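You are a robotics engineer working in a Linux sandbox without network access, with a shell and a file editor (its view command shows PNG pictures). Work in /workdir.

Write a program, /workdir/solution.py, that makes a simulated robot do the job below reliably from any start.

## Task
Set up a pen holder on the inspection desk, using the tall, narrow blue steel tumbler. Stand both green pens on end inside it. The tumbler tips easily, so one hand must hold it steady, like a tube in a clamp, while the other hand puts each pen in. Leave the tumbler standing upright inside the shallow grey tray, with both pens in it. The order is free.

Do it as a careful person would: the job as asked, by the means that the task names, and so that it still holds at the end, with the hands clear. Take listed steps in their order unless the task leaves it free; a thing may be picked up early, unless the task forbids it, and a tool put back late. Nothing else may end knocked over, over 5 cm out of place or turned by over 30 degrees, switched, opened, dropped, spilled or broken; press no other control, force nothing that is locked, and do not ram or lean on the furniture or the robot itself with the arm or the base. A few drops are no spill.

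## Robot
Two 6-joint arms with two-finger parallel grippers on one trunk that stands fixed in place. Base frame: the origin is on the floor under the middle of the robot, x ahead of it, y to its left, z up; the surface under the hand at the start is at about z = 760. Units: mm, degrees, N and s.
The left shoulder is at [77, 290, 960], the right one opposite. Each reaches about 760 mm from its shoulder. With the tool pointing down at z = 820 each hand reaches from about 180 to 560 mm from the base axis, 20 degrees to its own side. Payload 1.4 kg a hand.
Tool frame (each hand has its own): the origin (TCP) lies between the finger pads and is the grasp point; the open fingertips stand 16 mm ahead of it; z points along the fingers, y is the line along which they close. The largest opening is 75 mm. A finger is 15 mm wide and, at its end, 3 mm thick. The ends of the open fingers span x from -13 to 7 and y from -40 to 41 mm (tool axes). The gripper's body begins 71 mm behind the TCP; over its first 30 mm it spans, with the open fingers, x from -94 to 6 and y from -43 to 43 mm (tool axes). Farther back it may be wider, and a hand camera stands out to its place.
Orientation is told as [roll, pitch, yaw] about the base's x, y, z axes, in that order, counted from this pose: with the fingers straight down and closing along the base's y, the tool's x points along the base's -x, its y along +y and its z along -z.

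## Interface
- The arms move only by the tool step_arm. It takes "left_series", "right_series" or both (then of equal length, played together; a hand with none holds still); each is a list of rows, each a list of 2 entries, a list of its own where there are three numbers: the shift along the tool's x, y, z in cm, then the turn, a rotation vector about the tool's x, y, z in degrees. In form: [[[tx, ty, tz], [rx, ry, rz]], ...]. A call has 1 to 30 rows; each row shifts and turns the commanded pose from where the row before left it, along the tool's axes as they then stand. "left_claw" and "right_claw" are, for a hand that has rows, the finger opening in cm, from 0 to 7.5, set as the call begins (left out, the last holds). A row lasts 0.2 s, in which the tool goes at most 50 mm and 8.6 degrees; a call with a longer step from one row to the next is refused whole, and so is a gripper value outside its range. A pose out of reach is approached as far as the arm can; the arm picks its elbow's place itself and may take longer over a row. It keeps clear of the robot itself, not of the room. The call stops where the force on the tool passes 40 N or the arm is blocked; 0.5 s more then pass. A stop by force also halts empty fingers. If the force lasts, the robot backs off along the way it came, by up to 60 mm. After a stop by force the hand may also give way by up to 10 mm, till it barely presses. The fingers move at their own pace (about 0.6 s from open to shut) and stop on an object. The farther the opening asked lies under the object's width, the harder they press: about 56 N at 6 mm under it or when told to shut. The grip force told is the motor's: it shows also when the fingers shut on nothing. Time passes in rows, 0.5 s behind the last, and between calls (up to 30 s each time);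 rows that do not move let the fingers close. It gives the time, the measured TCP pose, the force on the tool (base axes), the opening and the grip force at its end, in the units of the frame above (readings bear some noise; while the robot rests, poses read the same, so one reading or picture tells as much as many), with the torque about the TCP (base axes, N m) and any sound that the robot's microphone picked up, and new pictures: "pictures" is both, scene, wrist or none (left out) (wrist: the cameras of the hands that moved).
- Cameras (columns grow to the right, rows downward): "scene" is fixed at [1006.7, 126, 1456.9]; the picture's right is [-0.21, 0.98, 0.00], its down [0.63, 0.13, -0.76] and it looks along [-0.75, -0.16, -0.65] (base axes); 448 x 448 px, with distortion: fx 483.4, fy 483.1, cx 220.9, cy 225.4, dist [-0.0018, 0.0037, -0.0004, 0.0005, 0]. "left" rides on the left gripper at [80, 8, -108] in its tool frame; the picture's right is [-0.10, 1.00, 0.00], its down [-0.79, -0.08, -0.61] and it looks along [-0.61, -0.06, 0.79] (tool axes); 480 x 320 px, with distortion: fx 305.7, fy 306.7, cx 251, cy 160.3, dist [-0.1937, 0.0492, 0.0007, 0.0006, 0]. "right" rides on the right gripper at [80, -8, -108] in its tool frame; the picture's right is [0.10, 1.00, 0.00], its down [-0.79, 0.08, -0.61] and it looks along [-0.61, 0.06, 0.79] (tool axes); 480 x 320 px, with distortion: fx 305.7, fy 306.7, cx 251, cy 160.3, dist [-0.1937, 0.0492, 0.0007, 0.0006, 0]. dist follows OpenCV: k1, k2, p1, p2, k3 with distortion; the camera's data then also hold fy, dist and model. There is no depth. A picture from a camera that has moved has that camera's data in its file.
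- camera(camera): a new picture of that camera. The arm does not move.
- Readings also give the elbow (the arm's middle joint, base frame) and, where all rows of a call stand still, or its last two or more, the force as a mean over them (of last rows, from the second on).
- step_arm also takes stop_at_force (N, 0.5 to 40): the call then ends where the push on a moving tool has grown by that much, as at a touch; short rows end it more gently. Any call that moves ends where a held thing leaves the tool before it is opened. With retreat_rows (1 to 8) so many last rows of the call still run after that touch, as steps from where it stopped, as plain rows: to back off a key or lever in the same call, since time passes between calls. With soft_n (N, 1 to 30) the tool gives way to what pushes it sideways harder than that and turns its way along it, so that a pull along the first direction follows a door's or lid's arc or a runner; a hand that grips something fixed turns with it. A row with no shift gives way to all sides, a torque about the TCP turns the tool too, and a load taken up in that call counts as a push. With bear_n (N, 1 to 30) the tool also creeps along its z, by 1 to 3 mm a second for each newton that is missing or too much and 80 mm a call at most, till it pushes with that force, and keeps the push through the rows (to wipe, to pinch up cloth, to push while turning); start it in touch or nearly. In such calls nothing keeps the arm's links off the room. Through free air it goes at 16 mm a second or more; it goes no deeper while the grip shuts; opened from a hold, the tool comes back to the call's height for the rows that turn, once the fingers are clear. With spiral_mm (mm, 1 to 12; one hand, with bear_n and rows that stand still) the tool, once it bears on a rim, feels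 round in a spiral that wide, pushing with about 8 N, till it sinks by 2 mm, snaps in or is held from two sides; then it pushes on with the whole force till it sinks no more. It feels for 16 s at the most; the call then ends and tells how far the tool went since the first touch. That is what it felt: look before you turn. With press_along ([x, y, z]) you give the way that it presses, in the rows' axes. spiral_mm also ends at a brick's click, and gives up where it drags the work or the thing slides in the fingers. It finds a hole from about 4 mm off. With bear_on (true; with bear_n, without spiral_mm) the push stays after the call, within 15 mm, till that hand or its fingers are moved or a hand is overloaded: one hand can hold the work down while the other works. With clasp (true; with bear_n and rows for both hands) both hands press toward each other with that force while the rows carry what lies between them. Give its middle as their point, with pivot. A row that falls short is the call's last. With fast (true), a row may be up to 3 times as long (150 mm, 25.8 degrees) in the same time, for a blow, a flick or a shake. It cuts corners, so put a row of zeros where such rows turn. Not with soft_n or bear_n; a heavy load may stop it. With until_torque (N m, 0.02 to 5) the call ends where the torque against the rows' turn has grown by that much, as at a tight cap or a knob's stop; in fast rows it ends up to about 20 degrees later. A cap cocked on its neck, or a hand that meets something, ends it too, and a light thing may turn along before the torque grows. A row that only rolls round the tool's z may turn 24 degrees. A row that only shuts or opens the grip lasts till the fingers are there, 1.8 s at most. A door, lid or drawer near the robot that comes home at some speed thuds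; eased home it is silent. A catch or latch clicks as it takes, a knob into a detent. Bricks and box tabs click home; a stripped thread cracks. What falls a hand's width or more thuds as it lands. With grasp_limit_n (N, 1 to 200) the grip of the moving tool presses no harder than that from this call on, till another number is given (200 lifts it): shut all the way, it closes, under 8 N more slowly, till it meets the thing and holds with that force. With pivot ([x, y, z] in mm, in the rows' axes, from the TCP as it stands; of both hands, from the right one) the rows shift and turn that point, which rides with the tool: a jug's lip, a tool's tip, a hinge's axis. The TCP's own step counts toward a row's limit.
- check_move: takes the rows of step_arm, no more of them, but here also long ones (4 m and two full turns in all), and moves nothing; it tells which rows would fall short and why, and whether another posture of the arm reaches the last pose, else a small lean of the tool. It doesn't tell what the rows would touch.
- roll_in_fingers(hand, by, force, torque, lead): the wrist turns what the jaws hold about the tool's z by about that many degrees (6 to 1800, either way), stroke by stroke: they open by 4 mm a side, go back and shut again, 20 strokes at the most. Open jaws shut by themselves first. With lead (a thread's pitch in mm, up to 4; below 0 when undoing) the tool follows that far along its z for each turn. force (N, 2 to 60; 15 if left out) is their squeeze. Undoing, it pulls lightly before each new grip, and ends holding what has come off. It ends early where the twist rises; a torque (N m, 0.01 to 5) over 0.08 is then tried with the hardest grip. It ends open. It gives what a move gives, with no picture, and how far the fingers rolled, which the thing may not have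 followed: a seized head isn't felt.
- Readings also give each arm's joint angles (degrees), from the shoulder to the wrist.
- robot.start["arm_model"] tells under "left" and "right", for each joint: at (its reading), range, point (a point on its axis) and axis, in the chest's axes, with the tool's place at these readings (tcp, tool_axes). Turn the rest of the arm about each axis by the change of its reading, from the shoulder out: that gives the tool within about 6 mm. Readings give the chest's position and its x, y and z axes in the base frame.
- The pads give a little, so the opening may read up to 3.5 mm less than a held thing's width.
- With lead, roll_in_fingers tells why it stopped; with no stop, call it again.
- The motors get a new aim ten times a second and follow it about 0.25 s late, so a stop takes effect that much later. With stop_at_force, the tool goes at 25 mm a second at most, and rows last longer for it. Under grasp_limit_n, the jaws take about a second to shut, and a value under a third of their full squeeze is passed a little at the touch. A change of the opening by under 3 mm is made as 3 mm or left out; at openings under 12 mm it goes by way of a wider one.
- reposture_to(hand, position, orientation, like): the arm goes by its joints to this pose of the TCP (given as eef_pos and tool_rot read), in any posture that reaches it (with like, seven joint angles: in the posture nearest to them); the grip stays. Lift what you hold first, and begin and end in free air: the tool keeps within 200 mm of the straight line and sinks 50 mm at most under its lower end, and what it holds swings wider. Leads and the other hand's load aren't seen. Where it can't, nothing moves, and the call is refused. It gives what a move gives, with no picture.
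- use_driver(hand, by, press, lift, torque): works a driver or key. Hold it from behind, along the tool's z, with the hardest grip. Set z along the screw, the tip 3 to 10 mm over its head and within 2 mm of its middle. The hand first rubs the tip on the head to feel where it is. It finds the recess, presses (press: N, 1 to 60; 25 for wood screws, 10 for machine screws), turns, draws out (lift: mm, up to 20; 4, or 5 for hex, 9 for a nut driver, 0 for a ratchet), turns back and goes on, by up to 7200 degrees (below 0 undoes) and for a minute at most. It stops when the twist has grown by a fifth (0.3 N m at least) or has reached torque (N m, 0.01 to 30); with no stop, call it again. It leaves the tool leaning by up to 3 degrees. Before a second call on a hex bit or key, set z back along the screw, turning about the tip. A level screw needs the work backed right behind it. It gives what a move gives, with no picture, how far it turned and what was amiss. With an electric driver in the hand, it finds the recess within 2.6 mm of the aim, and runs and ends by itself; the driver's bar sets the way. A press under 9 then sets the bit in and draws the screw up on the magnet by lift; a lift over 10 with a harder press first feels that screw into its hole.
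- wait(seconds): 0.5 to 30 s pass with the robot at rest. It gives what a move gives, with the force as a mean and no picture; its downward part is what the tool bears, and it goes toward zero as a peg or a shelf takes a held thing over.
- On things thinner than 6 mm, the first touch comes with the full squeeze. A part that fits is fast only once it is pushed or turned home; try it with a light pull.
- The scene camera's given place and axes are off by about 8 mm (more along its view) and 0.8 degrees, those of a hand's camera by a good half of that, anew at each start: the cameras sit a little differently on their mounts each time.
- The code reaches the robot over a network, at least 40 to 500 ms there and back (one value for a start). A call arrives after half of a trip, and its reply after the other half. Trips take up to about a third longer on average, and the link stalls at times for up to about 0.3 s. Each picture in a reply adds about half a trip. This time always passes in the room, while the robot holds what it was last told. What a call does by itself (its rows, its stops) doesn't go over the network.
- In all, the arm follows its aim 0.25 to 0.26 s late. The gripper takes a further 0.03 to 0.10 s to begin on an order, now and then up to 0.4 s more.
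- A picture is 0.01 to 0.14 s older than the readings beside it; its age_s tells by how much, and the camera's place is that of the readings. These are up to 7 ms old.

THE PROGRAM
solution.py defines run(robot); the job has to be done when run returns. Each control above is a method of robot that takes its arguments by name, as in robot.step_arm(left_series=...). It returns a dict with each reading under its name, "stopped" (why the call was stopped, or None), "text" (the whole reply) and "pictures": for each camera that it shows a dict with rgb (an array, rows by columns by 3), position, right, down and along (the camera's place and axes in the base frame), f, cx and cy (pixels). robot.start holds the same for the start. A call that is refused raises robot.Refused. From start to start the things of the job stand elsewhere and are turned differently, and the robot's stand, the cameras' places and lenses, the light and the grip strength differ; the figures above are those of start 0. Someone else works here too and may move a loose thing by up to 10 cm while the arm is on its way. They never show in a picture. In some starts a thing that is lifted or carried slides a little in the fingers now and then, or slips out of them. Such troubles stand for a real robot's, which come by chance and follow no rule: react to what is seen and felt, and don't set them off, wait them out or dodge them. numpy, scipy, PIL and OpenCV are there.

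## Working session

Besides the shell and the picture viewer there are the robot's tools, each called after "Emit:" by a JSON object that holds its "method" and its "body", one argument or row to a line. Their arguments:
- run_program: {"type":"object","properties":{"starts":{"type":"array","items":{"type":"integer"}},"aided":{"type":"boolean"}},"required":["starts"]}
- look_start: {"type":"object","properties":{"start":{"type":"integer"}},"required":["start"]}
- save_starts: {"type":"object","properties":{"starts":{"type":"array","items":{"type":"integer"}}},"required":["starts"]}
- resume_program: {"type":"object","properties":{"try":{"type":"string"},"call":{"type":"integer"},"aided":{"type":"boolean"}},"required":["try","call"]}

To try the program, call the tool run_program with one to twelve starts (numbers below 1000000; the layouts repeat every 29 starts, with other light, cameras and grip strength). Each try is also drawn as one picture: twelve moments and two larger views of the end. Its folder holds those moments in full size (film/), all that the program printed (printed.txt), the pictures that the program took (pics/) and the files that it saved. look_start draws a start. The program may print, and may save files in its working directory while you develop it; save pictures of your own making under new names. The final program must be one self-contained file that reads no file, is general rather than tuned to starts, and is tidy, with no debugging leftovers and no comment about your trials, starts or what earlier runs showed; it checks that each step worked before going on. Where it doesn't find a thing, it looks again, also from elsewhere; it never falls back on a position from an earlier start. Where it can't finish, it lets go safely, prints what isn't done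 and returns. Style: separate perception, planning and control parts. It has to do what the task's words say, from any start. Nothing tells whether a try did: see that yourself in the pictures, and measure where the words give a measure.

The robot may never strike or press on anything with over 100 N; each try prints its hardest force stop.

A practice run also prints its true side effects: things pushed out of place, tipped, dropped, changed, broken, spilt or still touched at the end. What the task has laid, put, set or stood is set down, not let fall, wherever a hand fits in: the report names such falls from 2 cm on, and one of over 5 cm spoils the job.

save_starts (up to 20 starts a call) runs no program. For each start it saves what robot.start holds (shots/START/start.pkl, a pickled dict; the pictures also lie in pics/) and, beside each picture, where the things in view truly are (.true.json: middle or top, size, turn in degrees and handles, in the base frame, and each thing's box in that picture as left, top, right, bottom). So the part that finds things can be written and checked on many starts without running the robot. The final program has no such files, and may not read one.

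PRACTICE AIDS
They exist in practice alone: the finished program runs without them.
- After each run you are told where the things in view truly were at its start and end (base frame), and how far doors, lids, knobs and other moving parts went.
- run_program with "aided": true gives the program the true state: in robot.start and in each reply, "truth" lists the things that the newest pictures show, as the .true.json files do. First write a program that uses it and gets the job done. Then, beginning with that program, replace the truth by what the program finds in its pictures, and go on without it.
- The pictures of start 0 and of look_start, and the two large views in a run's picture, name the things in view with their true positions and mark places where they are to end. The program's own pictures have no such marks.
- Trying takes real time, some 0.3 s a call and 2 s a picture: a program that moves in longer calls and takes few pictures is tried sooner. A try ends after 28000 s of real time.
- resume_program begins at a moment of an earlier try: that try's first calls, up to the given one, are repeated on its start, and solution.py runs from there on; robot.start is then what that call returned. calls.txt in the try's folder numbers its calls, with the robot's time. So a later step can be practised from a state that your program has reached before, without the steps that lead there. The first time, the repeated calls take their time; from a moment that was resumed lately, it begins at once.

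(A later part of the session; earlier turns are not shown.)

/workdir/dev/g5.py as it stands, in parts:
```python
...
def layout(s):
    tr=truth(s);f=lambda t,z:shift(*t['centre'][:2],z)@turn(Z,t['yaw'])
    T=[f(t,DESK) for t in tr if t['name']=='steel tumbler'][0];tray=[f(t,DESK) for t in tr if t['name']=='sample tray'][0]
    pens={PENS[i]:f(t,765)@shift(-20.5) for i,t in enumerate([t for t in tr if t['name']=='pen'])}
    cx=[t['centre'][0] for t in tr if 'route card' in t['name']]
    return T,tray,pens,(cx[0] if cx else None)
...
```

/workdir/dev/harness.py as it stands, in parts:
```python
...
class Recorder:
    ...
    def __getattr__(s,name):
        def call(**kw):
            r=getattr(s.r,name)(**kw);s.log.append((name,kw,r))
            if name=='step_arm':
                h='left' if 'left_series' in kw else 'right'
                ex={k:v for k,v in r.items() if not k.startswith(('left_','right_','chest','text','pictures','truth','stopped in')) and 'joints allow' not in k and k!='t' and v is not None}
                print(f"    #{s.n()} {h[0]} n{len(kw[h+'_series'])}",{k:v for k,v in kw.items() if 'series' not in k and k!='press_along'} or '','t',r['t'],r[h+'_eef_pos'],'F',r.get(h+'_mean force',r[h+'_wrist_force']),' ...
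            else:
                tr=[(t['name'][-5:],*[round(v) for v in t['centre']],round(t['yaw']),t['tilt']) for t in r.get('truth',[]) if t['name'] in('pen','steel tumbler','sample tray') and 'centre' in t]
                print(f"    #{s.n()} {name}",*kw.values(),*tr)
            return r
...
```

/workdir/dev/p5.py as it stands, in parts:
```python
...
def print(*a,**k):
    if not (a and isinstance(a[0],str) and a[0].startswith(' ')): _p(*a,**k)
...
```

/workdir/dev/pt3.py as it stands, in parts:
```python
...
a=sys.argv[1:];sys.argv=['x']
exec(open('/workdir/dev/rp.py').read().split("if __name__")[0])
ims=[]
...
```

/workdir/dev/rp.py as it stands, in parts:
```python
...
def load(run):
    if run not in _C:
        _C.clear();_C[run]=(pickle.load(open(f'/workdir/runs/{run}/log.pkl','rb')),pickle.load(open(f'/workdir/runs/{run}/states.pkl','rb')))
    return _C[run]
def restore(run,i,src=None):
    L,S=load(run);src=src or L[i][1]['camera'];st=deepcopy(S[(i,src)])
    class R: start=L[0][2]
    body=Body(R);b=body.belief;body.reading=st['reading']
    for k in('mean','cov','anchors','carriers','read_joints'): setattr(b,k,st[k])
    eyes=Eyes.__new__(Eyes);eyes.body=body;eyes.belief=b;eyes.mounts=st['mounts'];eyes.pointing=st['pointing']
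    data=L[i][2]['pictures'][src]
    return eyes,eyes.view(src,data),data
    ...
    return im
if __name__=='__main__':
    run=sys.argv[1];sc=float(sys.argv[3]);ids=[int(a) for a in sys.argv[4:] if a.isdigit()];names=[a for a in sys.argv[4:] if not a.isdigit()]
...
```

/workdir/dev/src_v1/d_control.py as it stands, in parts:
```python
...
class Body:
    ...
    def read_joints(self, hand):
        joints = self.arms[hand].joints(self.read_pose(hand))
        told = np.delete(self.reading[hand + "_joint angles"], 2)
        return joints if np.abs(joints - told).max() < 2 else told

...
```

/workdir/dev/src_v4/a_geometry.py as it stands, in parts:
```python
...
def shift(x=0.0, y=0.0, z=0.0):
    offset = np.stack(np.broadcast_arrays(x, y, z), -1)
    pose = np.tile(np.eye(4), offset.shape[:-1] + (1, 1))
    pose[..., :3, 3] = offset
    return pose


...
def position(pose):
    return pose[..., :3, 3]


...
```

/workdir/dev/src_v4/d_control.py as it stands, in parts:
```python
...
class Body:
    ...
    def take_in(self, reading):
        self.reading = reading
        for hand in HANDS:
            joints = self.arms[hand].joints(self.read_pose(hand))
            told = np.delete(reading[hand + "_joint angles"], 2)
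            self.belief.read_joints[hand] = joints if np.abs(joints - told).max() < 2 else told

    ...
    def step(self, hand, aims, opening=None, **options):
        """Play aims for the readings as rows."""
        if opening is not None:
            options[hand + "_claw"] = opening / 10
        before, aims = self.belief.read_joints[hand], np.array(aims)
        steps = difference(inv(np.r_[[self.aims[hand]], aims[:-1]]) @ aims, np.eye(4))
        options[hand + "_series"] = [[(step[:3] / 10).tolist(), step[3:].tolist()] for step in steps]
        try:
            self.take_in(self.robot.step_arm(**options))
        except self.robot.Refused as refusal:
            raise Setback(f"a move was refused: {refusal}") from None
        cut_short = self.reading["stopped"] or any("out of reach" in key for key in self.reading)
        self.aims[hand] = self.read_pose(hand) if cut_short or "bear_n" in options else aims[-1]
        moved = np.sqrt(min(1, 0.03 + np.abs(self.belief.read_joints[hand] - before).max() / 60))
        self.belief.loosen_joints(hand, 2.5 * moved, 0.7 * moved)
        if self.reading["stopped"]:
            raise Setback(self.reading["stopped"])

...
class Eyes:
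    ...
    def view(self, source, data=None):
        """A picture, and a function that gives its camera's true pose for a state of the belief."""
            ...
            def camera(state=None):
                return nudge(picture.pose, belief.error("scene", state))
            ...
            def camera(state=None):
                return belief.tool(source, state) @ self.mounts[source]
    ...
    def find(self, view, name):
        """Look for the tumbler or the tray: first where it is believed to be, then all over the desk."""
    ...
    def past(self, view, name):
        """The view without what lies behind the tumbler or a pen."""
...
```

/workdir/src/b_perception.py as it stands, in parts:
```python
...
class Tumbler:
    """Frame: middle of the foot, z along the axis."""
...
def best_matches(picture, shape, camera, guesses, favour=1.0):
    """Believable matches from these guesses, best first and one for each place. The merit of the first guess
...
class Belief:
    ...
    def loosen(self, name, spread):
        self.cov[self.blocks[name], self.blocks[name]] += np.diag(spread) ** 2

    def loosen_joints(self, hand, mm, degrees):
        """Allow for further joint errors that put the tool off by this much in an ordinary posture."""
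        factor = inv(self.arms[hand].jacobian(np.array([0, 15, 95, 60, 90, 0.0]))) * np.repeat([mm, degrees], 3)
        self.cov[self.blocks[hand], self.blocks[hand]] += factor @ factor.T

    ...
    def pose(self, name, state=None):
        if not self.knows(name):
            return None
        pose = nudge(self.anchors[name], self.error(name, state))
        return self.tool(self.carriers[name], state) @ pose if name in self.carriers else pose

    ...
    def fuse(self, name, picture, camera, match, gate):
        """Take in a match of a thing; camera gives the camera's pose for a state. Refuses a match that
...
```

```bash
cd /workdir && sed -n '/#52 /,/#82 /p' runs/015_start0/trace.txt | cut -c1-250 | grep -v "settle\|fuse\|pointing"; echo; sed -n '/#176 /,$p' runs/015_start8/trace.txt | cut -c1-230 | grep -v "pointing"
```

```text
    #52 r n3  t 77.6 [461.8, -314.2, 794.6] F [-3.8, 2.4, 1.9] w 35.6 0.1 
    #53 r n3  t 78.7 [465.6, -314.9, 793.9] F [-3.9, 1.5, 1.8] w 35.6 0.1 
    #54 r n7 {'bear_n': 3} t 80.7 [466.7, -315.0, 785.4] F [-4.38, 1.45, 4.37] w 35.8 0.7 
    #55 r n7 {'bear_n': 3} t 82.6 [466.6, -314.6, 785.2] F [-3.48, 0.35, 6.13] w 35.8 0.7 
      touched -0.07900856787671273
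    #56 camera right ('mbler', 345, 7, 850, 154, 0) ('pen', 475, -249, 764, 82, 54) ('pen', 488, -130, 765, 154, 0) (' tray', 451, 229, 780, 63, 0)
      gone? pen 2 False 6.3
      offset 0 [-1.3 -1.  -0.4 -0.2 -0.6  0.1]
    #57 r n7 {'bear_n': 2, 'grasp_limit_n': 22, 'right_claw': 0.0} t 86.6 [466.5, -314.4, 785.0] F [-2.74, -0.5, 5.79] w 10.9 22.8 
    #58 r n2 {'grasp_limit_n': 45.0, 'right_claw': 0.0} t 87.5 [466.6, -314.3, 785.0] F [-4.54, 0.29, 6.19] w 10.7 38.3 
    #59 r n6  t 89.6 [464.5, -312.4, 817.7] F [0.4, -0.1, -0.2] w 0.0 33.5 {'stopped': 'stopped in row 6 (right hand): the held thing left the tool; the commanded pose is now the measured one'}
Setback: stopped in row 6 (right hand): the held thing left the tool; the commanded pose is now the measured one.
    #60 r n2  t 90.6 [464.6, -312.4, 817.7] F [0.06, -0.3, -0.41] w 0.0 33.4 
    #61 r n4 {'right_claw': 1.8} t 92.1 [464.5, -312.7, 817.8] F [-0.04, 0.0, -0.32] w 18.0 0.0 
    #62 r n4  t 93.5 [460.7, -311.2, 830.9] F [-0.2, -0.7, -1.2] w 18.0 0.1 
    #63 camera scene ('mbler', 345, 7, 850, 154, 0) ('pen', 414, -236, 765, 74, 179) ('pen', 488, -130, 765, 154, 0) (' tray', 451, 229, 780, 63, 0)
      adopt pen 1 [ 405.1 -254.8  765. ]
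    #64 camera scene ('mbler', 345, 7, 850, 154, 0) ('pen', 414, -236, 765, 74, 179) ('pen', 488, -130, 765, 154, 0) (' tray', 451, 229, 780, 63, 0)
  fetch pick pen 1 -6.133235637448493 {'pen 1': (array([ 405.1, -254.8,  765. ]), 73), 'pen 2': (array([ 503.7, -137.7,  765.2]), 152)}
    #65 r n5 {'right_claw': 3.6} t 95.6 [400.5, -293.4, 844.3] F [4.1, -0.8, -1.5] w 36.0 0.1 
    #66 r n3  t 96.8 [396.3, -294.8, 839.3] F [0.8, -0.1, -0.4] w 36.0 0.0 
    #67 camera right ('mbler', 345, 7, 850, 154, 0) ('pen', 414, -236, 765, 74, 179) ('pen', 488, -130, 765, 154, 0) (' tray', 451, 229, 780, 63, 0)
      gone? pen 2 False 5.8
      offset 55.0 [ 1.6  2.5  0.1 -0.4 -0.2 -0. ]
    #68 r n5  t 98.5 [400.8, -297.5, 810.0] F [0.0, 0.7, 1.6] w 36.0 0.1 
    #69 r n3  t 99.7 [398.1, -296.9, 803.9] F [-2.0, 0.8, 1.7] w 36.0 0.0 
    #70 camera right ('mbler', 345, 7, 850, 154, 0) ('pen', 414, -236, 765, 74, 179) ('pen', 488, -130, 765, 154, 0) (' tray', 451, 229, 780, 63, 0)
      gone? pen 2 False 6.1
      offset 20 [ 1.   0.3 -1.7  0.6  0.1 -0.2]
    #71 r n3  t 101.0 [400.3, -298.2, 795.7] F [-0.3, 1.6, 2.0] w 36.0 0.1 
    #72 r n3  t 102.2 [398.7, -300.1, 794.6] F [1.0, 1.2, 1.8] w 36.0 0.0 
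    #73 r n3  t 103.3 [395.6, -298.4, 793.2] F [0.0, 0.7, 1.9] w 36.0 0.0 
    #74 r n7 {'bear_n': 3} t 105.3 [394.5, -297.1, 786.3] F [-3.41, 1.3, 4.98] w 36.1 1.1 
    #75 r n7 {'bear_n': 3} t 107.2 [394.5, -296.9, 786.2] F [-3.53, 0.14, 6.63] w 36.1 0.4 
      touched 0.3029554717677456
    #76 camera right ('mbler', 345, 7, 850, 154, 0) ('pen', 414, -236, 765, 74, 179) ('pen', 488, -130, 765, 154, 0) (' tray', 451, 229, 780, 63, 0)
      gone? pen 2 False 6.8
      offset 0 [-0.8  3.6  0.2  0.9 -0.8 -0.1]
    #77 r n7 {'bear_n': 2, 'grasp_limit_n': 22, 'right_claw': 0.0} t 111.2 [394.4, -296.7, 786.2] F [-2.94, -0.87, 6.36] w 11.4 21.5 
    #78 r n2 {'grasp_limit_n': 45.0, 'right_claw': 0.0} t 112.1 [394.5, -296.6, 786.2] F [-2.53, -0.78, 5.71] w 11.2 36.1 
    #79 r n6  t 113.8 [394.1, -295.1, 828.4] F [-1.3, 1.1, -1.1] w 0.0 23.5 {'stopped': 'stopped in row 6 (right hand): the held thing left the tool; the commanded pose is now the measured one'}
Setback: stopped in row 6 (right hand): the held thing left the tool; the commanded pose is now the measured one.
    #80 r n2  t 114.8 [394.1, -295.6, 828.2] F [-0.14, -0.66, -0.21] w 0.0 23.8 
    #81 r n4 {'right_claw': 1.8} t 116.3 [393.9, -295.7, 828.2] F [-0.21, -0.05, 0.1] w 18.0 0.1 
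    #82 r n4  t 117.7 [390.8, -293.7, 843.2] F [-0.5, -0.1, -2.5] w 18.0 0.1 

    #176 l n5  t 273.2 [441.5, 259.1, 952.6] F [-0.7, -0.7, -4.8] w 66.0 54.6 
      settle [ 3.5  0.5  6.2  0.2 -1.   0.1]
    #177 l n4  t 274.6 [443.4, 258.2, 957.7] F [0.3, -0.5, -4.9] w 66.0 54.9 
      settle [ 1.4  1.4  1.1  0.4 -0.4 -0. ]
    #178 camera scene ('mbler', 450, 257, 918, 162, 0) ('pen', 445, 264, 904, -70, 72) ('pen', 455, 259, 902, -86, 67) (' tray', 447, 306, 780, -104, 0)
      fuse tumbler share 0.88/86 surprise 4 
      fuse tray share 0.93/42 surprise 1 
      carried [441.4 253.7 811. ] 1.6 grasp [  1.4  15.5 134.5]
      settle [ 0.  0.  7.  0.  0. -0.]
    #179 l n4  t 276.5 [444.3, 258.9, 966.1] F [0.3, -0.1, -4.5] w 66.0 54.6 
      settle [-0.9 -0.7 -1.6 -0.1  0.3 -0.1]
    #180 camera scene ('mbler', 451, 257, 927, 162, 1) ('pen', 446, 264, 912, -70, 72) ('pen', 456, 259, 911, -85, 67) (' tray', 447, 306, 780, -104, 0)
      fuse tumbler share 0.87/86 surprise 4 
      fuse tray share 0.95/41 surprise 1 
      carried [442.4 253.7 817.1] 2.1 grasp [  1.7  16.9 136.8]
      settle [ 2.3 54.3  0.4 -0.8  2.   4.1]
    #181 l n13  t 280.2 [448.9, 313.3, 972.1] F [-2.3, -2.0, -2.1] w 66.0 55.2 
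      settle [-1.4 -0.6 -5.7 -0.1  1.2 -0.1]
    #182 l n4  t 281.6 [447.5, 312.7, 969.4] F [-2.0, -1.4, -2.1] w 66.0 55.3 
      settle [ 0.2  0.  -3.   0.1  0.3 -0.1]
    #183 camera scene ('mbler', 453, 309, 931, 166, 2) ('pen', 448, 315, 917, -71, 72) ('pen', 458, 311, 915, -85, 67) (' tray', 447, 306, 780, -104, 0)
      fuse tumbler share 0.84/85 surprise 4 
      fuse tray share 0.96/47 surprise 1 
      carried [440.7 304.5 819.7] 0.7 grasp [  2.2  17.9 138.1]
      settle [  1.6   0.6 -41.8   0.1   0.7  -0. ]
    #184 l n11  t 285.0 [449.7, 314.2, 931.6] F [0.8, 0.2, -0.8] w 66.0 54.5 
      settle [-0.4 -0.8 -2.8 -0.   0.2  0.2]
    #185 camera scene ('mbler', 455, 310, 894, 166, 2) ('pen', 450, 316, 880, -72, 72) ('pen', 460, 312, 877, -86, 67) (' tray', 447, 306, 780, -104, 0)
      fuse tumbler share 0.88/85 surprise 2 
      fuse tray share 0.96/48 surprise 1 
    #186 l n7 {'bear_n': 3} t 287.5 [452.0, 314.4, 910.4] F [-0.53, 0.31, 1.43] w 66.0 54.3 
    #187 l n7 {'bear_n': 3} t 289.5 [457.5, 316.0, 896.1] F [-0.82, 0.59, 2.04] w 66.0 55.7 
      touched -25.541553364662832
    #188 l n4 {'left_claw': 7.5} t 291.1 [460.1, 316.6, 899.4] F [0.19, 0.26, 1.17] w 74.9 0.1 
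    #189 l n11  t 294.0 [410.3, 361.2, 902.0] F [2.8, 1.2, -1.8] w 74.9 0.0 
    #190 l n15 {'left_claw': 3.6} t 297.6 [366.0, 379.4, 1076.5] F [0.1, 0.9, -1.5] w 36.0 0.0 
    #191 camera scene ('mbler', 464, 312, 858, 166, 0) ('pen', 457, 316, 844, -58, 73) ('pen', 467, 312, 841, -78, 66) (' tray', 447, 306, 780, -104, 0)
      fuse tumbler share 0.96/110 surprise 4 
      fuse tray share 1.00/52 surprise 0 
Done: both pens stand in the tumbler, and the tumbler stands in the tray.
cpu 18
```

```bash
cd /workdir && grep -n -B14 "does not go in\|do not go into" runs/013_start26/trace.txt | cut -c1-200 | grep -v "fuse\|pointing" | head -70
```

```text
500-    #184 r n3  t 290.8 [454.9, -55.8, 1073.3] F [4.7, 1.4, 0.5] w 11.5 20.6 
501-      settle [-1.6 -1.4 -6.4 -0.2  1.9  0.1]
502-    #185 r n3  t 292.0 [454.3, -57.1, 1073.3] F [2.8, 1.2, 0.8] w 11.5 20.8 
503-      settle [-1.  -0.  -6.4 -0.3  1.7  0.1]
504-    #186 camera right ('mbler', 462, -32, 850, -54, 0) ('pen', 461, -26, 1031, 63, 116) ('pen', 288, -144, 4, -79, 54) (' tray', 421, 181, 780, -122, 0)
506-      in hand right [-3.6 -2.4 -4.6  1.  32.2 -2.7] [ 462.3  -31.1 1037.8] [  4.1  -0.4 -99.9]
507-    #187 camera scene ('mbler', 462, -32, 850, -54, 0) ('pen', 461, -26, 1031, 63, 116) ('pen', 288, -144, 4, -79, 54) (' tray', 421, 181, 780, -122, 0)
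510-      in hand scene [-0.3 -2.4 -2.   1.  27.9 -2.6] [ 462.5  -26.3 1033.5] [  5.4   7.  -99.6]
511-      settle [ -1.2  -4.9 -46.3  -4.    3.1   0.2]
512-    #188 r n7  t 294.9 [445.8, -60.3, 1047.2] F [-1.3, 0.1, 4.7] w 11.5 20.6 
513-      settle [  7.1  -1.6 -19.8  -1.5   2.3  -2.4]
514:Setback: the pen does not go in.
--
557-    #205 camera right ('mbler', 462, -32, 850, -54, 0) ('pen', 460, -30, 999, 58, 116) ('pen', 288, -144, 4, -79, 54) (' tray', 421, 181, 780, -122, 0)
559-      in hand right [-3.6 -2.4 -2.4  1.2 32.6 -3.6] [ 461.1  -32.6 1000.9] [  3.8   4.4 -99.8]
560-    #206 camera scene ('mbler', 462, -32, 850, -54, 0) ('pen', 460, -30, 999, 58, 116) ('pen', 288, -144, 4, -79, 54) (' tray', 421, 181, 780, -122, 0)
563-      in hand scene [-9.9 -2.2 -6.1  1.2 44.4 -3.7] [ 457.2  -40.6 1007. ] [ -5.  -14.  -98.9]
564-      settle [  0.9   2.7 -70.9   3.5  -0.8  -0.3]
565-    #207 r n8  t 317.3 [449.4, -57.6, 1004.5] F [-0.8, -1.5, 8.1] w 11.7 21.0 
566-      settle [ -0.1   0.  -33.5  -1.8   7.3  -0.7]
567-    #208 r n5  t 319.0 [451.5, -55.3, 1002.3] F [-4.6, -2.5, 14.4] w 11.7 21.2 
568-      settle [ -2.2  -2.3 -31.3  -2.3   6.3  -0.8]
569-    #209 r n4  t 320.5 [454.8, -55.5, 999.7] F [-4.8, -3.7, 17.6] w 11.9 21.1 
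570-      settle [ -5.5  -2.1 -28.7  -2.3   5.7  -0.3]
571:Setback: the pen does not go in.
--
722-    #269 r n3  t 419.1 [459.5, -57.9, 1068.3] F [2.6, 1.2, -1.8] w 9.4 20.6 
723-      settle [-3.1 -0.5  2.1  0.2  0.4  0.3]
724-    #270 r n3  t 420.3 [457.5, -58.0, 1070.8] F [1.8, 1.6, -2.2] w 9.4 19.8 
725-      settle [-1.1 -0.4 -0.4  0.1  0.4  0. ]
726-    #271 camera right ('mbler', 461, -35, 855, -52, 12) ('pen', 459, -32, 1026, 71, 87) ('pen', 288, -144, 4, -79, 54) (' tray', 421, 181, 780, -122, 0)
728-      in hand right [-2.3 -0.  -3.8  0.3 26.5 -1. ] [ 462.5  -33.6 1031.4] [   1.4   -2.8 -100. ]
729-    #272 camera scene ('mbler', 461, -35, 855, -52, 12) ('pen', 459, -32, 1026, 71, 87) ('pen', 288, -144, 4, -79, 54) (' tray', 421, 181, 780, -122, 0)
732-      in hand scene [ 0.  -0.1 -4.   0.1 20.4 -0.7] [ 463.   -31.8 1029.3] [  2.    7.8 -99.7]
733-      settle [ -1.7  -0.4 -42.8  -4.5   1.2   0.2]
734-    #273 r n7  t 423.3 [449.9, -58.2, 1043.7] F [1.0, -0.6, 1.4] w 9.4 20.7 
735-      settle [  5.7  -0.1 -15.3  -1.5   1.   -1.1]
736:Setback: the pen does not go in.
--
898-    #337 r n9  t 512.5 [456.7, -48.7, 1087.0] F [-4.8, -1.2, -3.1] w 9.0 32.8 
899-      settle [ 4.9 -0.6 -6.5 -0.7  0.5 -0.4]
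900-    #338 r n3  t 513.7 [463.3, -48.3, 1082.2] F [-1.6, -0.2, -0.2] w 9.0 33.3 
901-      settle [-1.7 -1.1 -1.6 -0.1  0.3 -0.2]
902-    #339 camera right ('mbler', 462, -34, 855, -52, 12) ('pen', 465, -34, 1031, 42, 91) ('pen', 288, -144, 4, -79, 54) (' tray', 421, 181, 780, -122, 0)
904-      in hand right [ 8.4 -0.7 -8.9  6.1  5.1  3.5] [ 461.6  -37.2 1030. ] [   2.     1.8 -100. ]
905-    #340 camera scene ('mbler', 462, -34, 855, -52, 12) ('pen', 465, -34, 1031, 42, 91) ('pen', 288, -144, 4, -79, 54) (' tray', 421, 181, 780, -122, 0)
908-      in hand scene [ 8.6 -0.7 -9.5  6.3  7.3  3.1] [ 462.8  -40.1 1030. ] [   2.5   -1.9 -100. ]
909-      settle [ -1.4   1.7 -45.1   1.1   1.4  -0.3]
910-    #341 r n7  t 516.8 [465.9, -39.5, 1066.8] F [1.9, 0.8, 7.1] w 9.0 33.7 
911-      settle [ -4.2  -7.4 -29.9  -3.3   4.2  -1.8]
912:Setback: the pen does not go in.
```

```bash
cd /workdir && sed -n '/#158 /,/#178 /p' runs/015_start8/trace.txt | cut -c1-200 | grep -v "pointing\|settle"; grep -h "carried" runs/01[45]_*/trace.txt | awk '{print}' | sed 's/.*grasp//' | tr -d '[]' | awk '{printf "%d/%d/%d ", $1,$2,$3}' | fold -w 220
```

```text
    #158 l n3  t 243.4 [475.8, -19.9, 911.2] F [2.8, -2.0, -2.4] w 66.0 54.5 
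    #159 camera scene ('mbler', 482, -18, 869, 129, 1) ('pen', 482, -10, 855, -106, 73) ('pen', 487, -19, 853, -122, 68) (' tray', 447, 306, 780, -104, 0)
      fuse tumbler share 0.86/38 surprise 6 
      fuse tray share 1.00/64 surprise 1 
      carried [482.  -13.8 780.1] 0.5 grasp [  4.8   1.4 115. ]
    #160 l n15  t 247.5 [468.1, 43.0, 904.9] F [4.7, -1.5, -4.2] w 66.0 54.3 
    #161 camera scene ('mbler', 474, 44, 863, 136, 1) ('pen', 473, 53, 849, -97, 73) ('pen', 480, 44, 847, -113, 68) (' tray', 447, 306, 780, -104, 0)
      fuse tumbler share 0.93/55 surprise 4 
      fuse tray share 0.97/62 surprise 2 
      carried [474.2  48.1 774.6] 0.4 grasp [  3.9   1.7 115. ]
    #162 l n15  t 251.6 [459.1, 105.6, 911.5] F [3.6, -1.7, -3.7] w 66.0 55.1 
    #163 l n3  t 252.8 [457.7, 106.8, 909.4] F [0.9, -1.7, -2.0] w 66.0 54.5 
    #164 camera scene ('mbler', 464, 107, 869, 144, 0) ('pen', 462, 115, 854, -88, 72) ('pen', 470, 107, 852, -104, 68) (' tray', 447, 306, 780, -104, 0)
      fuse tumbler share 0.84/62 surprise 3 
      fuse tray share 0.98/58 surprise 29 REFUSED
      fuse tray share 0.98/58 surprise 28 REFUSED
      adopt tray [438.5 309.  760. ]
      fuse tray share 0.98/58 surprise 22 
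      carried [464.1 109.4 780.1] 0.3 grasp [  2.2   2.4 115. ]
    #165 l n8  t 255.9 [455.1, 131.9, 903.0] F [2.9, -0.6, -4.1] w 66.0 54.7 
    #166 l n3  t 257.1 [455.8, 133.3, 907.8] F [3.3, -0.4, -5.1] w 66.0 55.0 
    #167 camera scene ('mbler', 463, 134, 867, 147, 1) ('pen', 461, 141, 853, -83, 73) ('pen', 468, 134, 851, -99, 68) (' tray', 447, 306, 780, -104, 0)
      fuse tumbler share 0.79/76 surprise 3 
      fuse tray share 0.91/50 surprise 2 
      carried [463.1 135.5 778.4] 0.6 grasp [  1.8   2.8 115.2]
    #168 l n10  t 260.2 [453.7, 135.3, 941.7] F [0.7, -0.9, -5.0] w 66.0 55.1 
    #169 l n3  t 261.4 [455.6, 134.0, 946.0] F [-0.5, -0.3, -4.7] w 66.0 54.7 
    #170 camera scene ('mbler', 462, 135, 905, 147, 1) ('pen', 460, 143, 891, -83, 73) ('pen', 468, 136, 889, -99, 68) (' tray', 447, 306, 780, -104, 0)
      fuse tumbler share 0.78/74 surprise 2 
      fuse tray share 0.95/56 surprise 1 
      carried [463.  136.7 817.3] 0.6 grasp [  2.    2.4 115.8]
    #171 l n15  t 265.5 [451.4, 194.2, 952.2] F [2.0, -0.9, -2.0] w 66.0 54.9 
    #172 l n4  t 267.0 [448.5, 196.4, 947.5] F [1.2, -0.6, -2.7] w 66.0 55.0 
    #173 camera scene ('mbler', 455, 195, 908, 154, 0) ('pen', 452, 203, 894, -77, 72) ('pen', 460, 196, 892, -93, 68) (' tray', 447, 306, 780, -104, 0)
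      fuse tumbler share 0.85/85 surprise 6 
      fuse tray share 0.94/44 surprise 1 
      carried [453.8 196.5 818.4] 0.4 grasp [ -0.    3.8 116.8]
    #174 l n15  t 271.1 [444.8, 259.6, 945.5] F [3.1, 0.1, -3.8] w 66.0 55.0 
    #175 camera scene ('mbler', 451, 257, 906, 162, 1) ('pen', 447, 264, 892, -69, 72) ('pen', 456, 259, 890, -85, 68) (' tray', 447, 306, 780, -104, 0)
      fuse tumbler share 0.86/84 surprise 13 REFUSED
      fuse tumbler share 0.86/84 surprise 7 
      fuse tray share 0.98/42 surprise 1 
      carried [445.2 255.9 804.2] 1.7 grasp [ -0.1  13.4 128.9]
    #176 l n5  t 273.2 [441.5, 259.1, 952.6] F [-0.7, -0.7, -4.8] w 66.0 54.6 
    #177 l n4  t 274.6 [443.4, 258.2, 957.7] F [0.3, -0.5, -4.9] w 66.0 54.9 
    #178 camera scene ('mbler', 450, 257, 918, 162, 0) ('pen', 445, 264, 904, -70, 72) ('pen', 455, 259, 902, -86, 67) (' tray', 447, 306, 780, -104, 0)
5/0/116 5/0/116 -3/-2/138 3/1/116 2/1/116 0/2/117 0/2/117 -1/2/118 -2/3/119 -2/4/120 -2/4/121 5/0/119 6/0/119 5/0/119 12/-4/165 3/0/115 4/0/116 3/0/116 2/0/116 0/0/116 3/1/115 3/1/115 1/3/115 1/3/116 1/4/116 0/5/115 0/5/
115 6/0/117 5/0/117 4/0/116 4/0/116 5/0/115 5/0/115 6/1/115 5/0/117 5/0/116 3/2/117 3/2/117 4/2/116 5/2/116 6/1/115 6/1/115 3/1/114 3/2/114 3/1/114 3/1/115 2/1/115 2/1/115 2/0/114 1/0/115 1/0/115 3/0/113 2/0/114 2/2/115 
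1/2/116 1/2/116 1/2/117 2/2/117 2/1/116 4/0/116 4/0/116 2/2/117 2/2/117 2/1/118 1/2/118 1/2/118 1/3/118 3/0/116 4/0/116 4/0/116 5/0/116 5/0/116 5/0/117 5/0/117 5/0/117 5/0/117 5/0/117 5/0/117 5/0/117 5/0/118 5/0/117 5/0/
117 5/0/118 5/1/118 8/-4/111 8/-4/111 7/-5/113 7/-5/113 6/-7/113 7/-6/113 6/-3/114 6/-2/114 6/-2/114 6/1/117 6/1/117 5/2/116 5/3/116 5/3/117 6/3/116 8/3/116 3/0/115 5/1/115 5/1/115 4/1/115 3/1/115 2/2/115 1/2/115 2/2/115
 0/3/116 0/13/128 1/15/134 1/16/136 2/17/138 6/2/115 7/3/115 8/3/115 10/2/114 12/2/113 23/0/116 14/-3/107 14/-3/107 
```

```bash
cd /workdir && export OMP_NUM_THREADS=1 && python3 dev/rp.py 015_start8 3 1.4 $(grep "camera scene" runs/015_start8/trace.txt | tail -9 | head -6 | sed 's/ *#\([0-9]*\).*/\1/') tumbler
```

```text
167 tumbler share 0.79/76 merit 13.05 [ -4.2  -6.4 -16.5   0.7  -1.    0. ]
170 tumbler share 0.78/74 merit 11.76 [ -3.4  -3.8 -15.9   0.8  -0.9   0. ]
173 tumbler share 0.85/85 merit 19.55 [ -3.4  -7.2 -13.8   0.6  -1.    0.4]
175 tumbler share 0.86/84 merit 19.92 [ -9.1  -8.1 -29.8   1.6  -2.4   0.1]
178 tumbler share 0.88/86 merit 22.15 [ -4.   -1.1 -15.7   0.6  -1.3  -0.2]
180 tumbler share 0.87/86 merit 21.39 [ -4.   -3.1 -14.7   0.5  -1.3  -0.5]
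```

View /workdir/pics/m1.png

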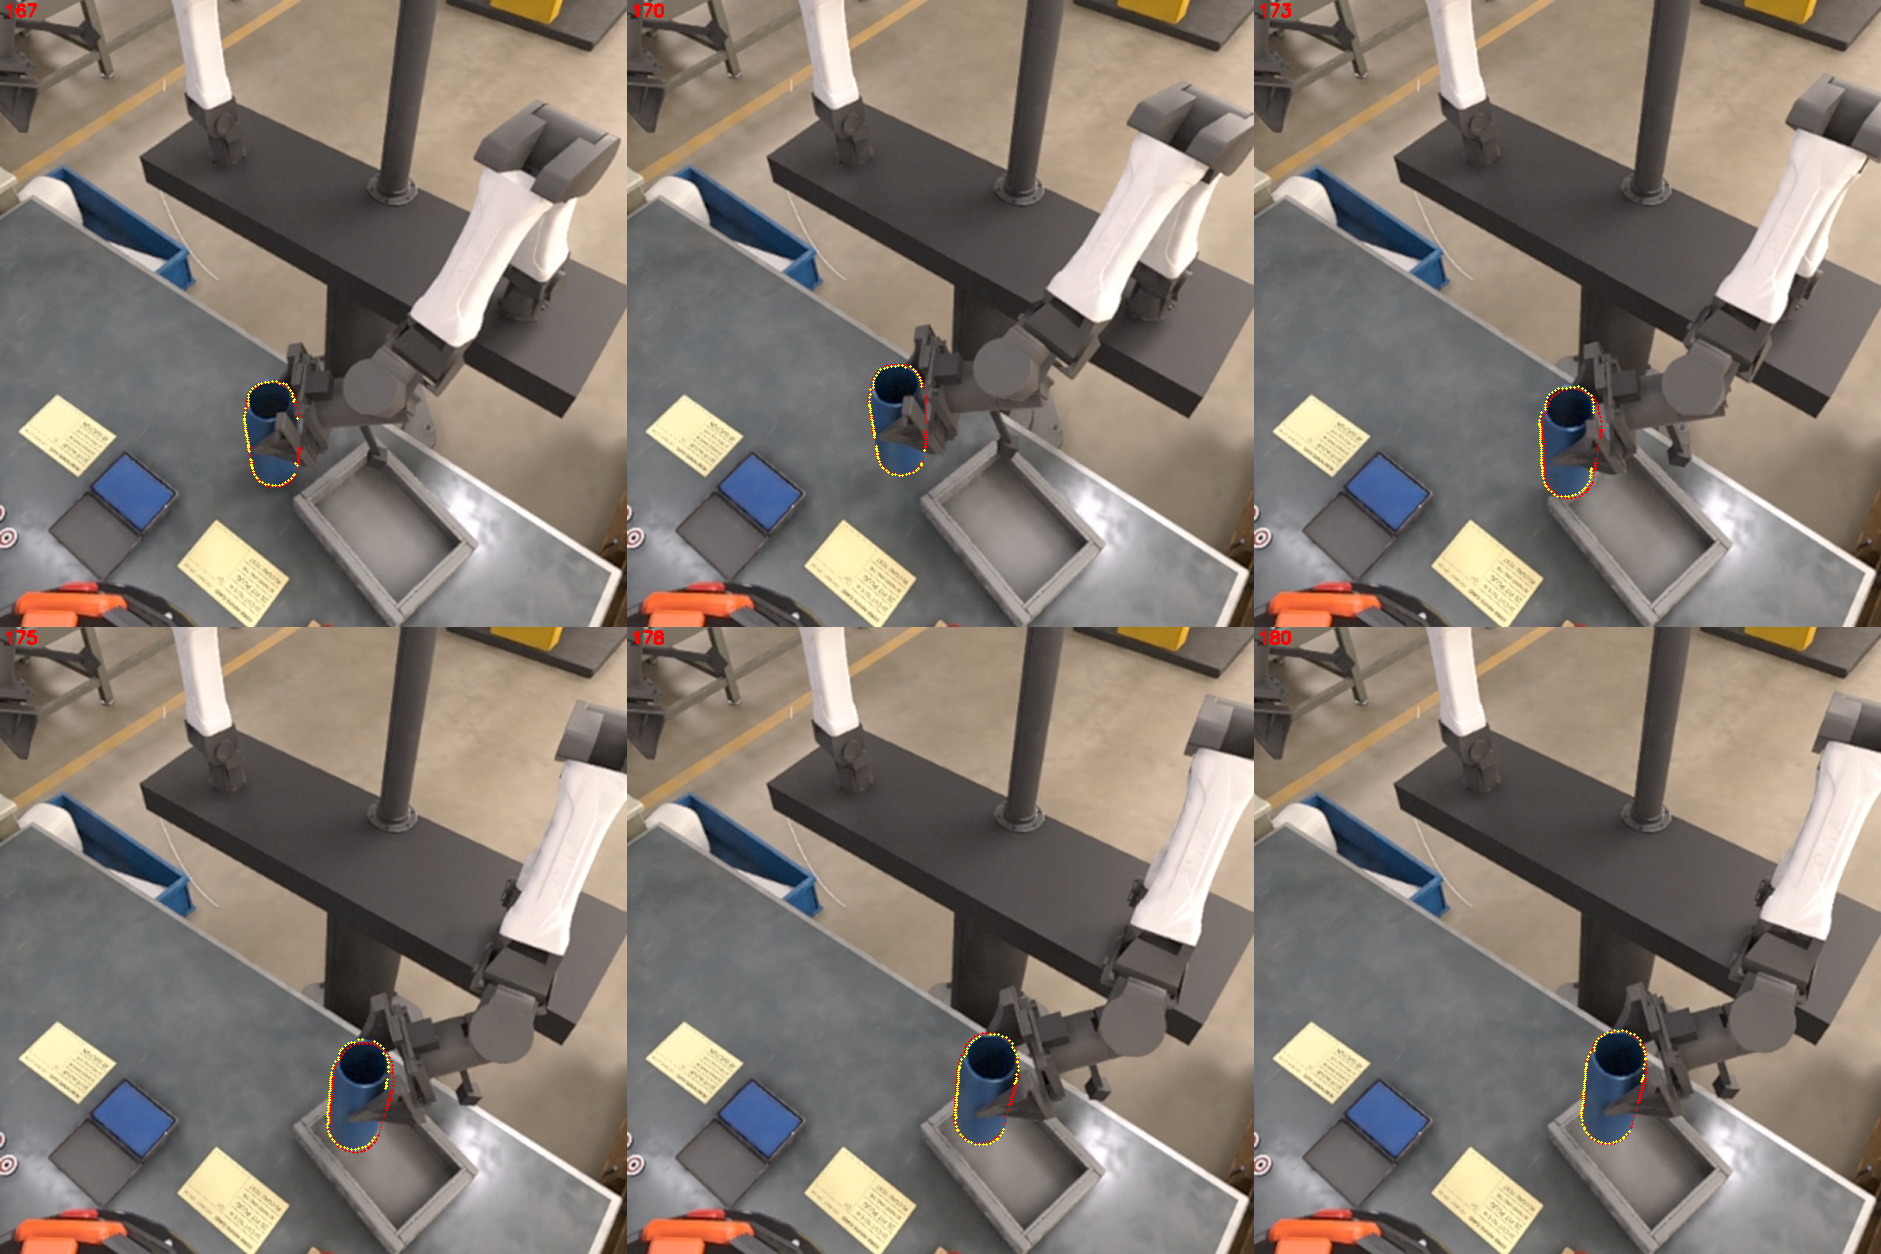

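```bash
cd /workdir && export OMP_NUM_THREADS=1 OPENBLAS_NUM_THREADS=1 && cat > dev/c1.py <<'EOF'
# sequential replay of carries with different slip models
import sys
A=sys.argv[1:];sys.argv=['x']
exec(open('/workdir/dev/rp.py').read().split("if __name__")[0])
import builtins
_p=builtins.print;builtins.print=lambda *a,**k:None
VAR={'old':((1.5,1,1.5,.7,.7,.7),(25,10,25,4,10,5),10),
     'y2':((1.5,.3,1.5,.7,.7,.7),(25,2,25,4,10,5),10),
     'y2g14':((1.5,.3,1.5,.7,.7,.7),(25,2,25,4,10,5),14),
     'y1z':((1.5,.3,1,.7,.7,.7),(25,1.5,12,3,10,3),14)}
for d in sorted(sum([glob.glob('/workdir/runs/'+a) for a in A],[])):
    run=os.path.basename(d);L,S=load(run)
    ids=[i for (i,s) in sorted(S) if s=='scene']
    car=[i for i in ids if 'tumbler' in S[(i,'scene')]['carriers']]
    seqs=[]
    for i in car:
        if seqs and ids[ids.index(i)-1]==seqs[-1][-1]: seqs[-1].append(i)
        else: seqs.append([i])
    for seq in seqs:
        if len(seq)<3: continue
        res={}
        for name,(creep,slip,g) in VAR.items():
            eyes,v,data=restore(run,seq[0],'scene');b=eyes.belief;body=eyes.body;errs=[]
            for i in range(seq[0],seq[-1]+1):
                kind,kw,r=L[i]
                if kind=='step_arm':
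                    h='left' if 'left_series' in kw else 'right';before=b.read_joints[h];body.take_in(r)
                    moved=np.sqrt(min(1,0.03+np.abs(b.read_joints[h]-before).max()/60));b.loosen_joints(h,2.5*moved,.7*moved)
                elif i in seq:
                    v=eyes.view('scene',r['pictures']['scene'])
                    for m in best_matches(v.picture,Tumbler,v.camera(),b.pose('tumbler')@Tumbler.SLIDES,favour=1.4)[:1]:
                        for spread,gate in((creep,g),(slip,25)):
                            b.loosen('tumbler',spread)
                            if eyes.fuse(v,'tumbler',m,gate): break
                    eyes.find(eyes.past(v,'tumbler'),'tray')
                    t=[x for x in r['truth'] if x['name']=='steel tumbler']
                    if t: errs.append(position(b.pose('tumbler')@shift(z=90))-t[0]['centre'])
            e=np.array(errs);res[name]=e[np.argmax(norm(e,axis=1))].round().astype(int)
        _p(run,seq[0],len(seq),*[f'{k}{v}' for k,v in res.items()])
EOF
(python3 dev/c1.py '015_*' > /tmp/a.txt &  python3 dev/c1.py '014_*' '012_*' > /tmp/b.txt; wait); cat /tmp/a.txt /tmp/b.txt
```

```text
015_start0 199 8 old[-5 -1 -3] y2[-5  0 -3] y2g14[-5  0 -3] y1z[-5 -1 -1]
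015_start11 82 3 old[-5  0  0] y2[-5  0  0] y2g14[-5  0  0] y1z[-5  0  0]
015_start11 163 9 old[-3 -3  2] y2[-3 -3  2] y2g14[-3 -3  2] y1z[-3 -3  2]
015_start12 167 8 old[-7  5 -4] y2[-7  6 -4] y2g14[-7  6 -4] y1z[-8  6 -4]
015_start14 126 8 old[-3  2 -1] y2[-4  1  0] y2g14[-4  1  0] y1z[-5  2 -1]
015_start2 22 17 old[ 0 -3 -6] y2[ 0 -3 -6] y2g14[ 0 -3 -6] y1z[ 0 -2 -6]
015_start2 161 3 old[ 0 -2  2] y2[ 0 -2  2] y2g14[ 0 -2  2] y1z[ 0 -3  1]
015_start2 185 3 old[ 1 -2  2] y2[ 1 -2  2] y2g14[ 1 -2  2] y1z[ 1 -2  2]
015_start2 228 5 old[-1 -4 -1] y2[-1 -4  0] y2g14[-1 -4  0] y1z[ 0 -4  0]
015_start7 187 7 old[ 1  0 -7] y2[ 1  0 -7] y2g14[ 1  0 -7] y1z[ 2  0 -7]
015_start8 153 13 old[-13  -4 -24] y2[-10  -2 -15] y2g14[-9 -1 -9] y1z[-10  -2 -13]
015_start9 154 8 old[11 -4  6] y2[ 1  4 -9] y2g14[12 -4  6] y1z[13 -4  6]
012_start1 121 8 old[ 1 -6  1] y2[ 1 -6  1] y2g14[ 1 -6  1] y1z[ 1 -6  1]
012_start10 162 9 old[-9 -1 -3] y2[-9 -2 -2] y2g14[-9 -2 -2] y1z[-10  -1  -3]
012_start13 169 11 old[ 5  7 -4] y2[ 5  7 -4] y2g14[ 5  7 -4] y1z[ 5  7 -4]
012_start3 140 9 old[ 1 -2  6] y2[ 1 -2  6] y2g14[ 1 -2  6] y1z[ 1 -2  6]
014_start10 122 3 old[ 4 -5  9] y2[ 9 -6 18] y2g14[ 9 -6 18] y1z[ 8 -6 17]
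014_start10 159 8 old[-8 -3 -5] y2[-8 -3 -5] y2g14[-8 -3 -5] y1z[-9 -2 -5]
014_start26 223 4 old[10 15 11] y2[11 17 12] y2g14[11 17 12] y1z[10 15 12]
014_start26 259 5 old[ 6 11  4] y2[ 6 11  4] y2g14[ 6 11  4] y1z[ 6 11  4]
014_start5 141 7 old[10 -2  4] y2[10 -2  5] y2g14[10 -2  5] y1z[11  1  1]
014_start6 188 7 old[-3 -1  2] y2[-3 -1  2] y2g14[-3 -1  2] y1z[-3 -1  2]
```

```bash
cd /workdir && cat > dev/i1.py <<'EOF'
import glob,re,numpy as np
rows=[]
for f in sorted(glob.glob('/workdir/runs/01[2-9]_*/trace.txt')+glob.glob('/workdir/runs/02*_*/trace.txt')):
    T=open(f).read().split('\n');prev=None
    for k,l in enumerate(T):
        m=re.match(r"\s+#(\d+) r n\d+  t \S+ \[(.*?)\] F \[(.*?)\] w (\S+)",l)
        if m and k+1<len(T) and 'settle' in T[k+1] and 'settle' in T[k-1]:
            p=eval(m[2]);F=eval(m[3]);w=float(m[4])
            g=lambda s:np.array(s.split('[')[1].split(']')[0].split(),float)
            a,b=g(T[k-1]),g(T[k+1])
            if 7<w<14 and 925<p[2]<1085 and a[2]<0: rows.append((f.split('/')[-2],int(m[1]),p[2],a[2],b[2],F[2]))
R=np.array([r[2:] for r in rows]);print(len(R),np.percentile(R[:,3],[0,50,90,99,100]))
for r in rows:
    if r[4]<-9 or r[5]>3.5: print(r)
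EOF
python3 dev/i1.py
```

```text
379 [-5.3    1.1    2.2    5.228 17.6  ]
('012_start1', 45, 995.3, np.float64(-55.4), np.float64(-10.1), 1.1)
('012_start1', 103, 995.6, np.float64(-55.9), np.float64(-9.5), 2.1)
('012_start13', 71, 1075.7, np.float64(-3.3), np.float64(6.0), 4.4)
('012_start3', 63, 996.8, np.float64(-49.3), np.float64(-14.7), 1.1)
('012_start3', 120, 995.2, np.float64(-52.8), np.float64(-11.6), 1.3)
('013_start20', 66, 994.7, np.float64(-55.9), np.float64(-13.1), 2.2)
('013_start22', 125, 988.0, np.float64(-53.9), np.float64(-10.9), 1.3)
('013_start26', 188, 1047.2, np.float64(-46.3), np.float64(-19.8), 4.7)
('013_start26', 204, 1039.8, np.float64(-46.1), np.float64(-14.1), 2.2)
('013_start26', 207, 1004.5, np.float64(-70.9), np.float64(-33.5), 8.1)
('013_start26', 208, 1002.3, np.float64(-33.5), np.float64(-31.3), 14.4)
('013_start26', 209, 999.7, np.float64(-31.3), np.float64(-28.7), 17.6)
('013_start26', 273, 1043.7, np.float64(-42.8), np.float64(-15.3), 1.4)
('013_start26', 341, 1066.8, np.float64(-45.1), np.float64(-29.9), 7.1)
('013_start26', 360, 1037.4, np.float64(-48.7), np.float64(-13.8), 2.1)
('013_start26', 401, 1050.5, np.float64(-47.2), np.float64(-13.7), 0.4)
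('013_start28', 69, 1024.8, np.float64(-52.8), np.float64(-15.2), -0.1)
('014_start10', 39, 1081.1, np.float64(-0.6), np.float64(2.3), 3.6)
('014_start10', 45, 988.2, np.float64(-55.9), np.float64(-13.0), 1.6)
('014_start5', 58, 978.9, np.float64(-51.2), np.float64(-13.4), 0.5)
('014_start5', 117, 973.8, np.float64(-54.2), np.float64(-9.9), 1.5)
('015_start11', 66, 995.1, np.float64(-52.1), np.float64(-10.6), 2.3)
('015_start11', 147, 1004.1, np.float64(-50.3), np.float64(-15.4), 0.9)
('015_start12', 71, 982.3, np.float64(-52.5), np.float64(-10.9), 1.3)
('015_start12', 145, 1080.5, np.float64(-2.5), np.float64(1.9), 3.7)
('015_start12', 151, 984.6, np.float64(-57.8), np.float64(-10.9), 1.9)
('015_start2', 182, 1010.4, np.float64(-47.3), np.float64(-18.3), 2.1)
('015_start2', 207, 1007.4, np.float64(-51.4), np.float64(-14.2), -0.4)
('015_start8', 134, 990.5, np.float64(-59.2), np.float64(-11.2), 0.8)
```

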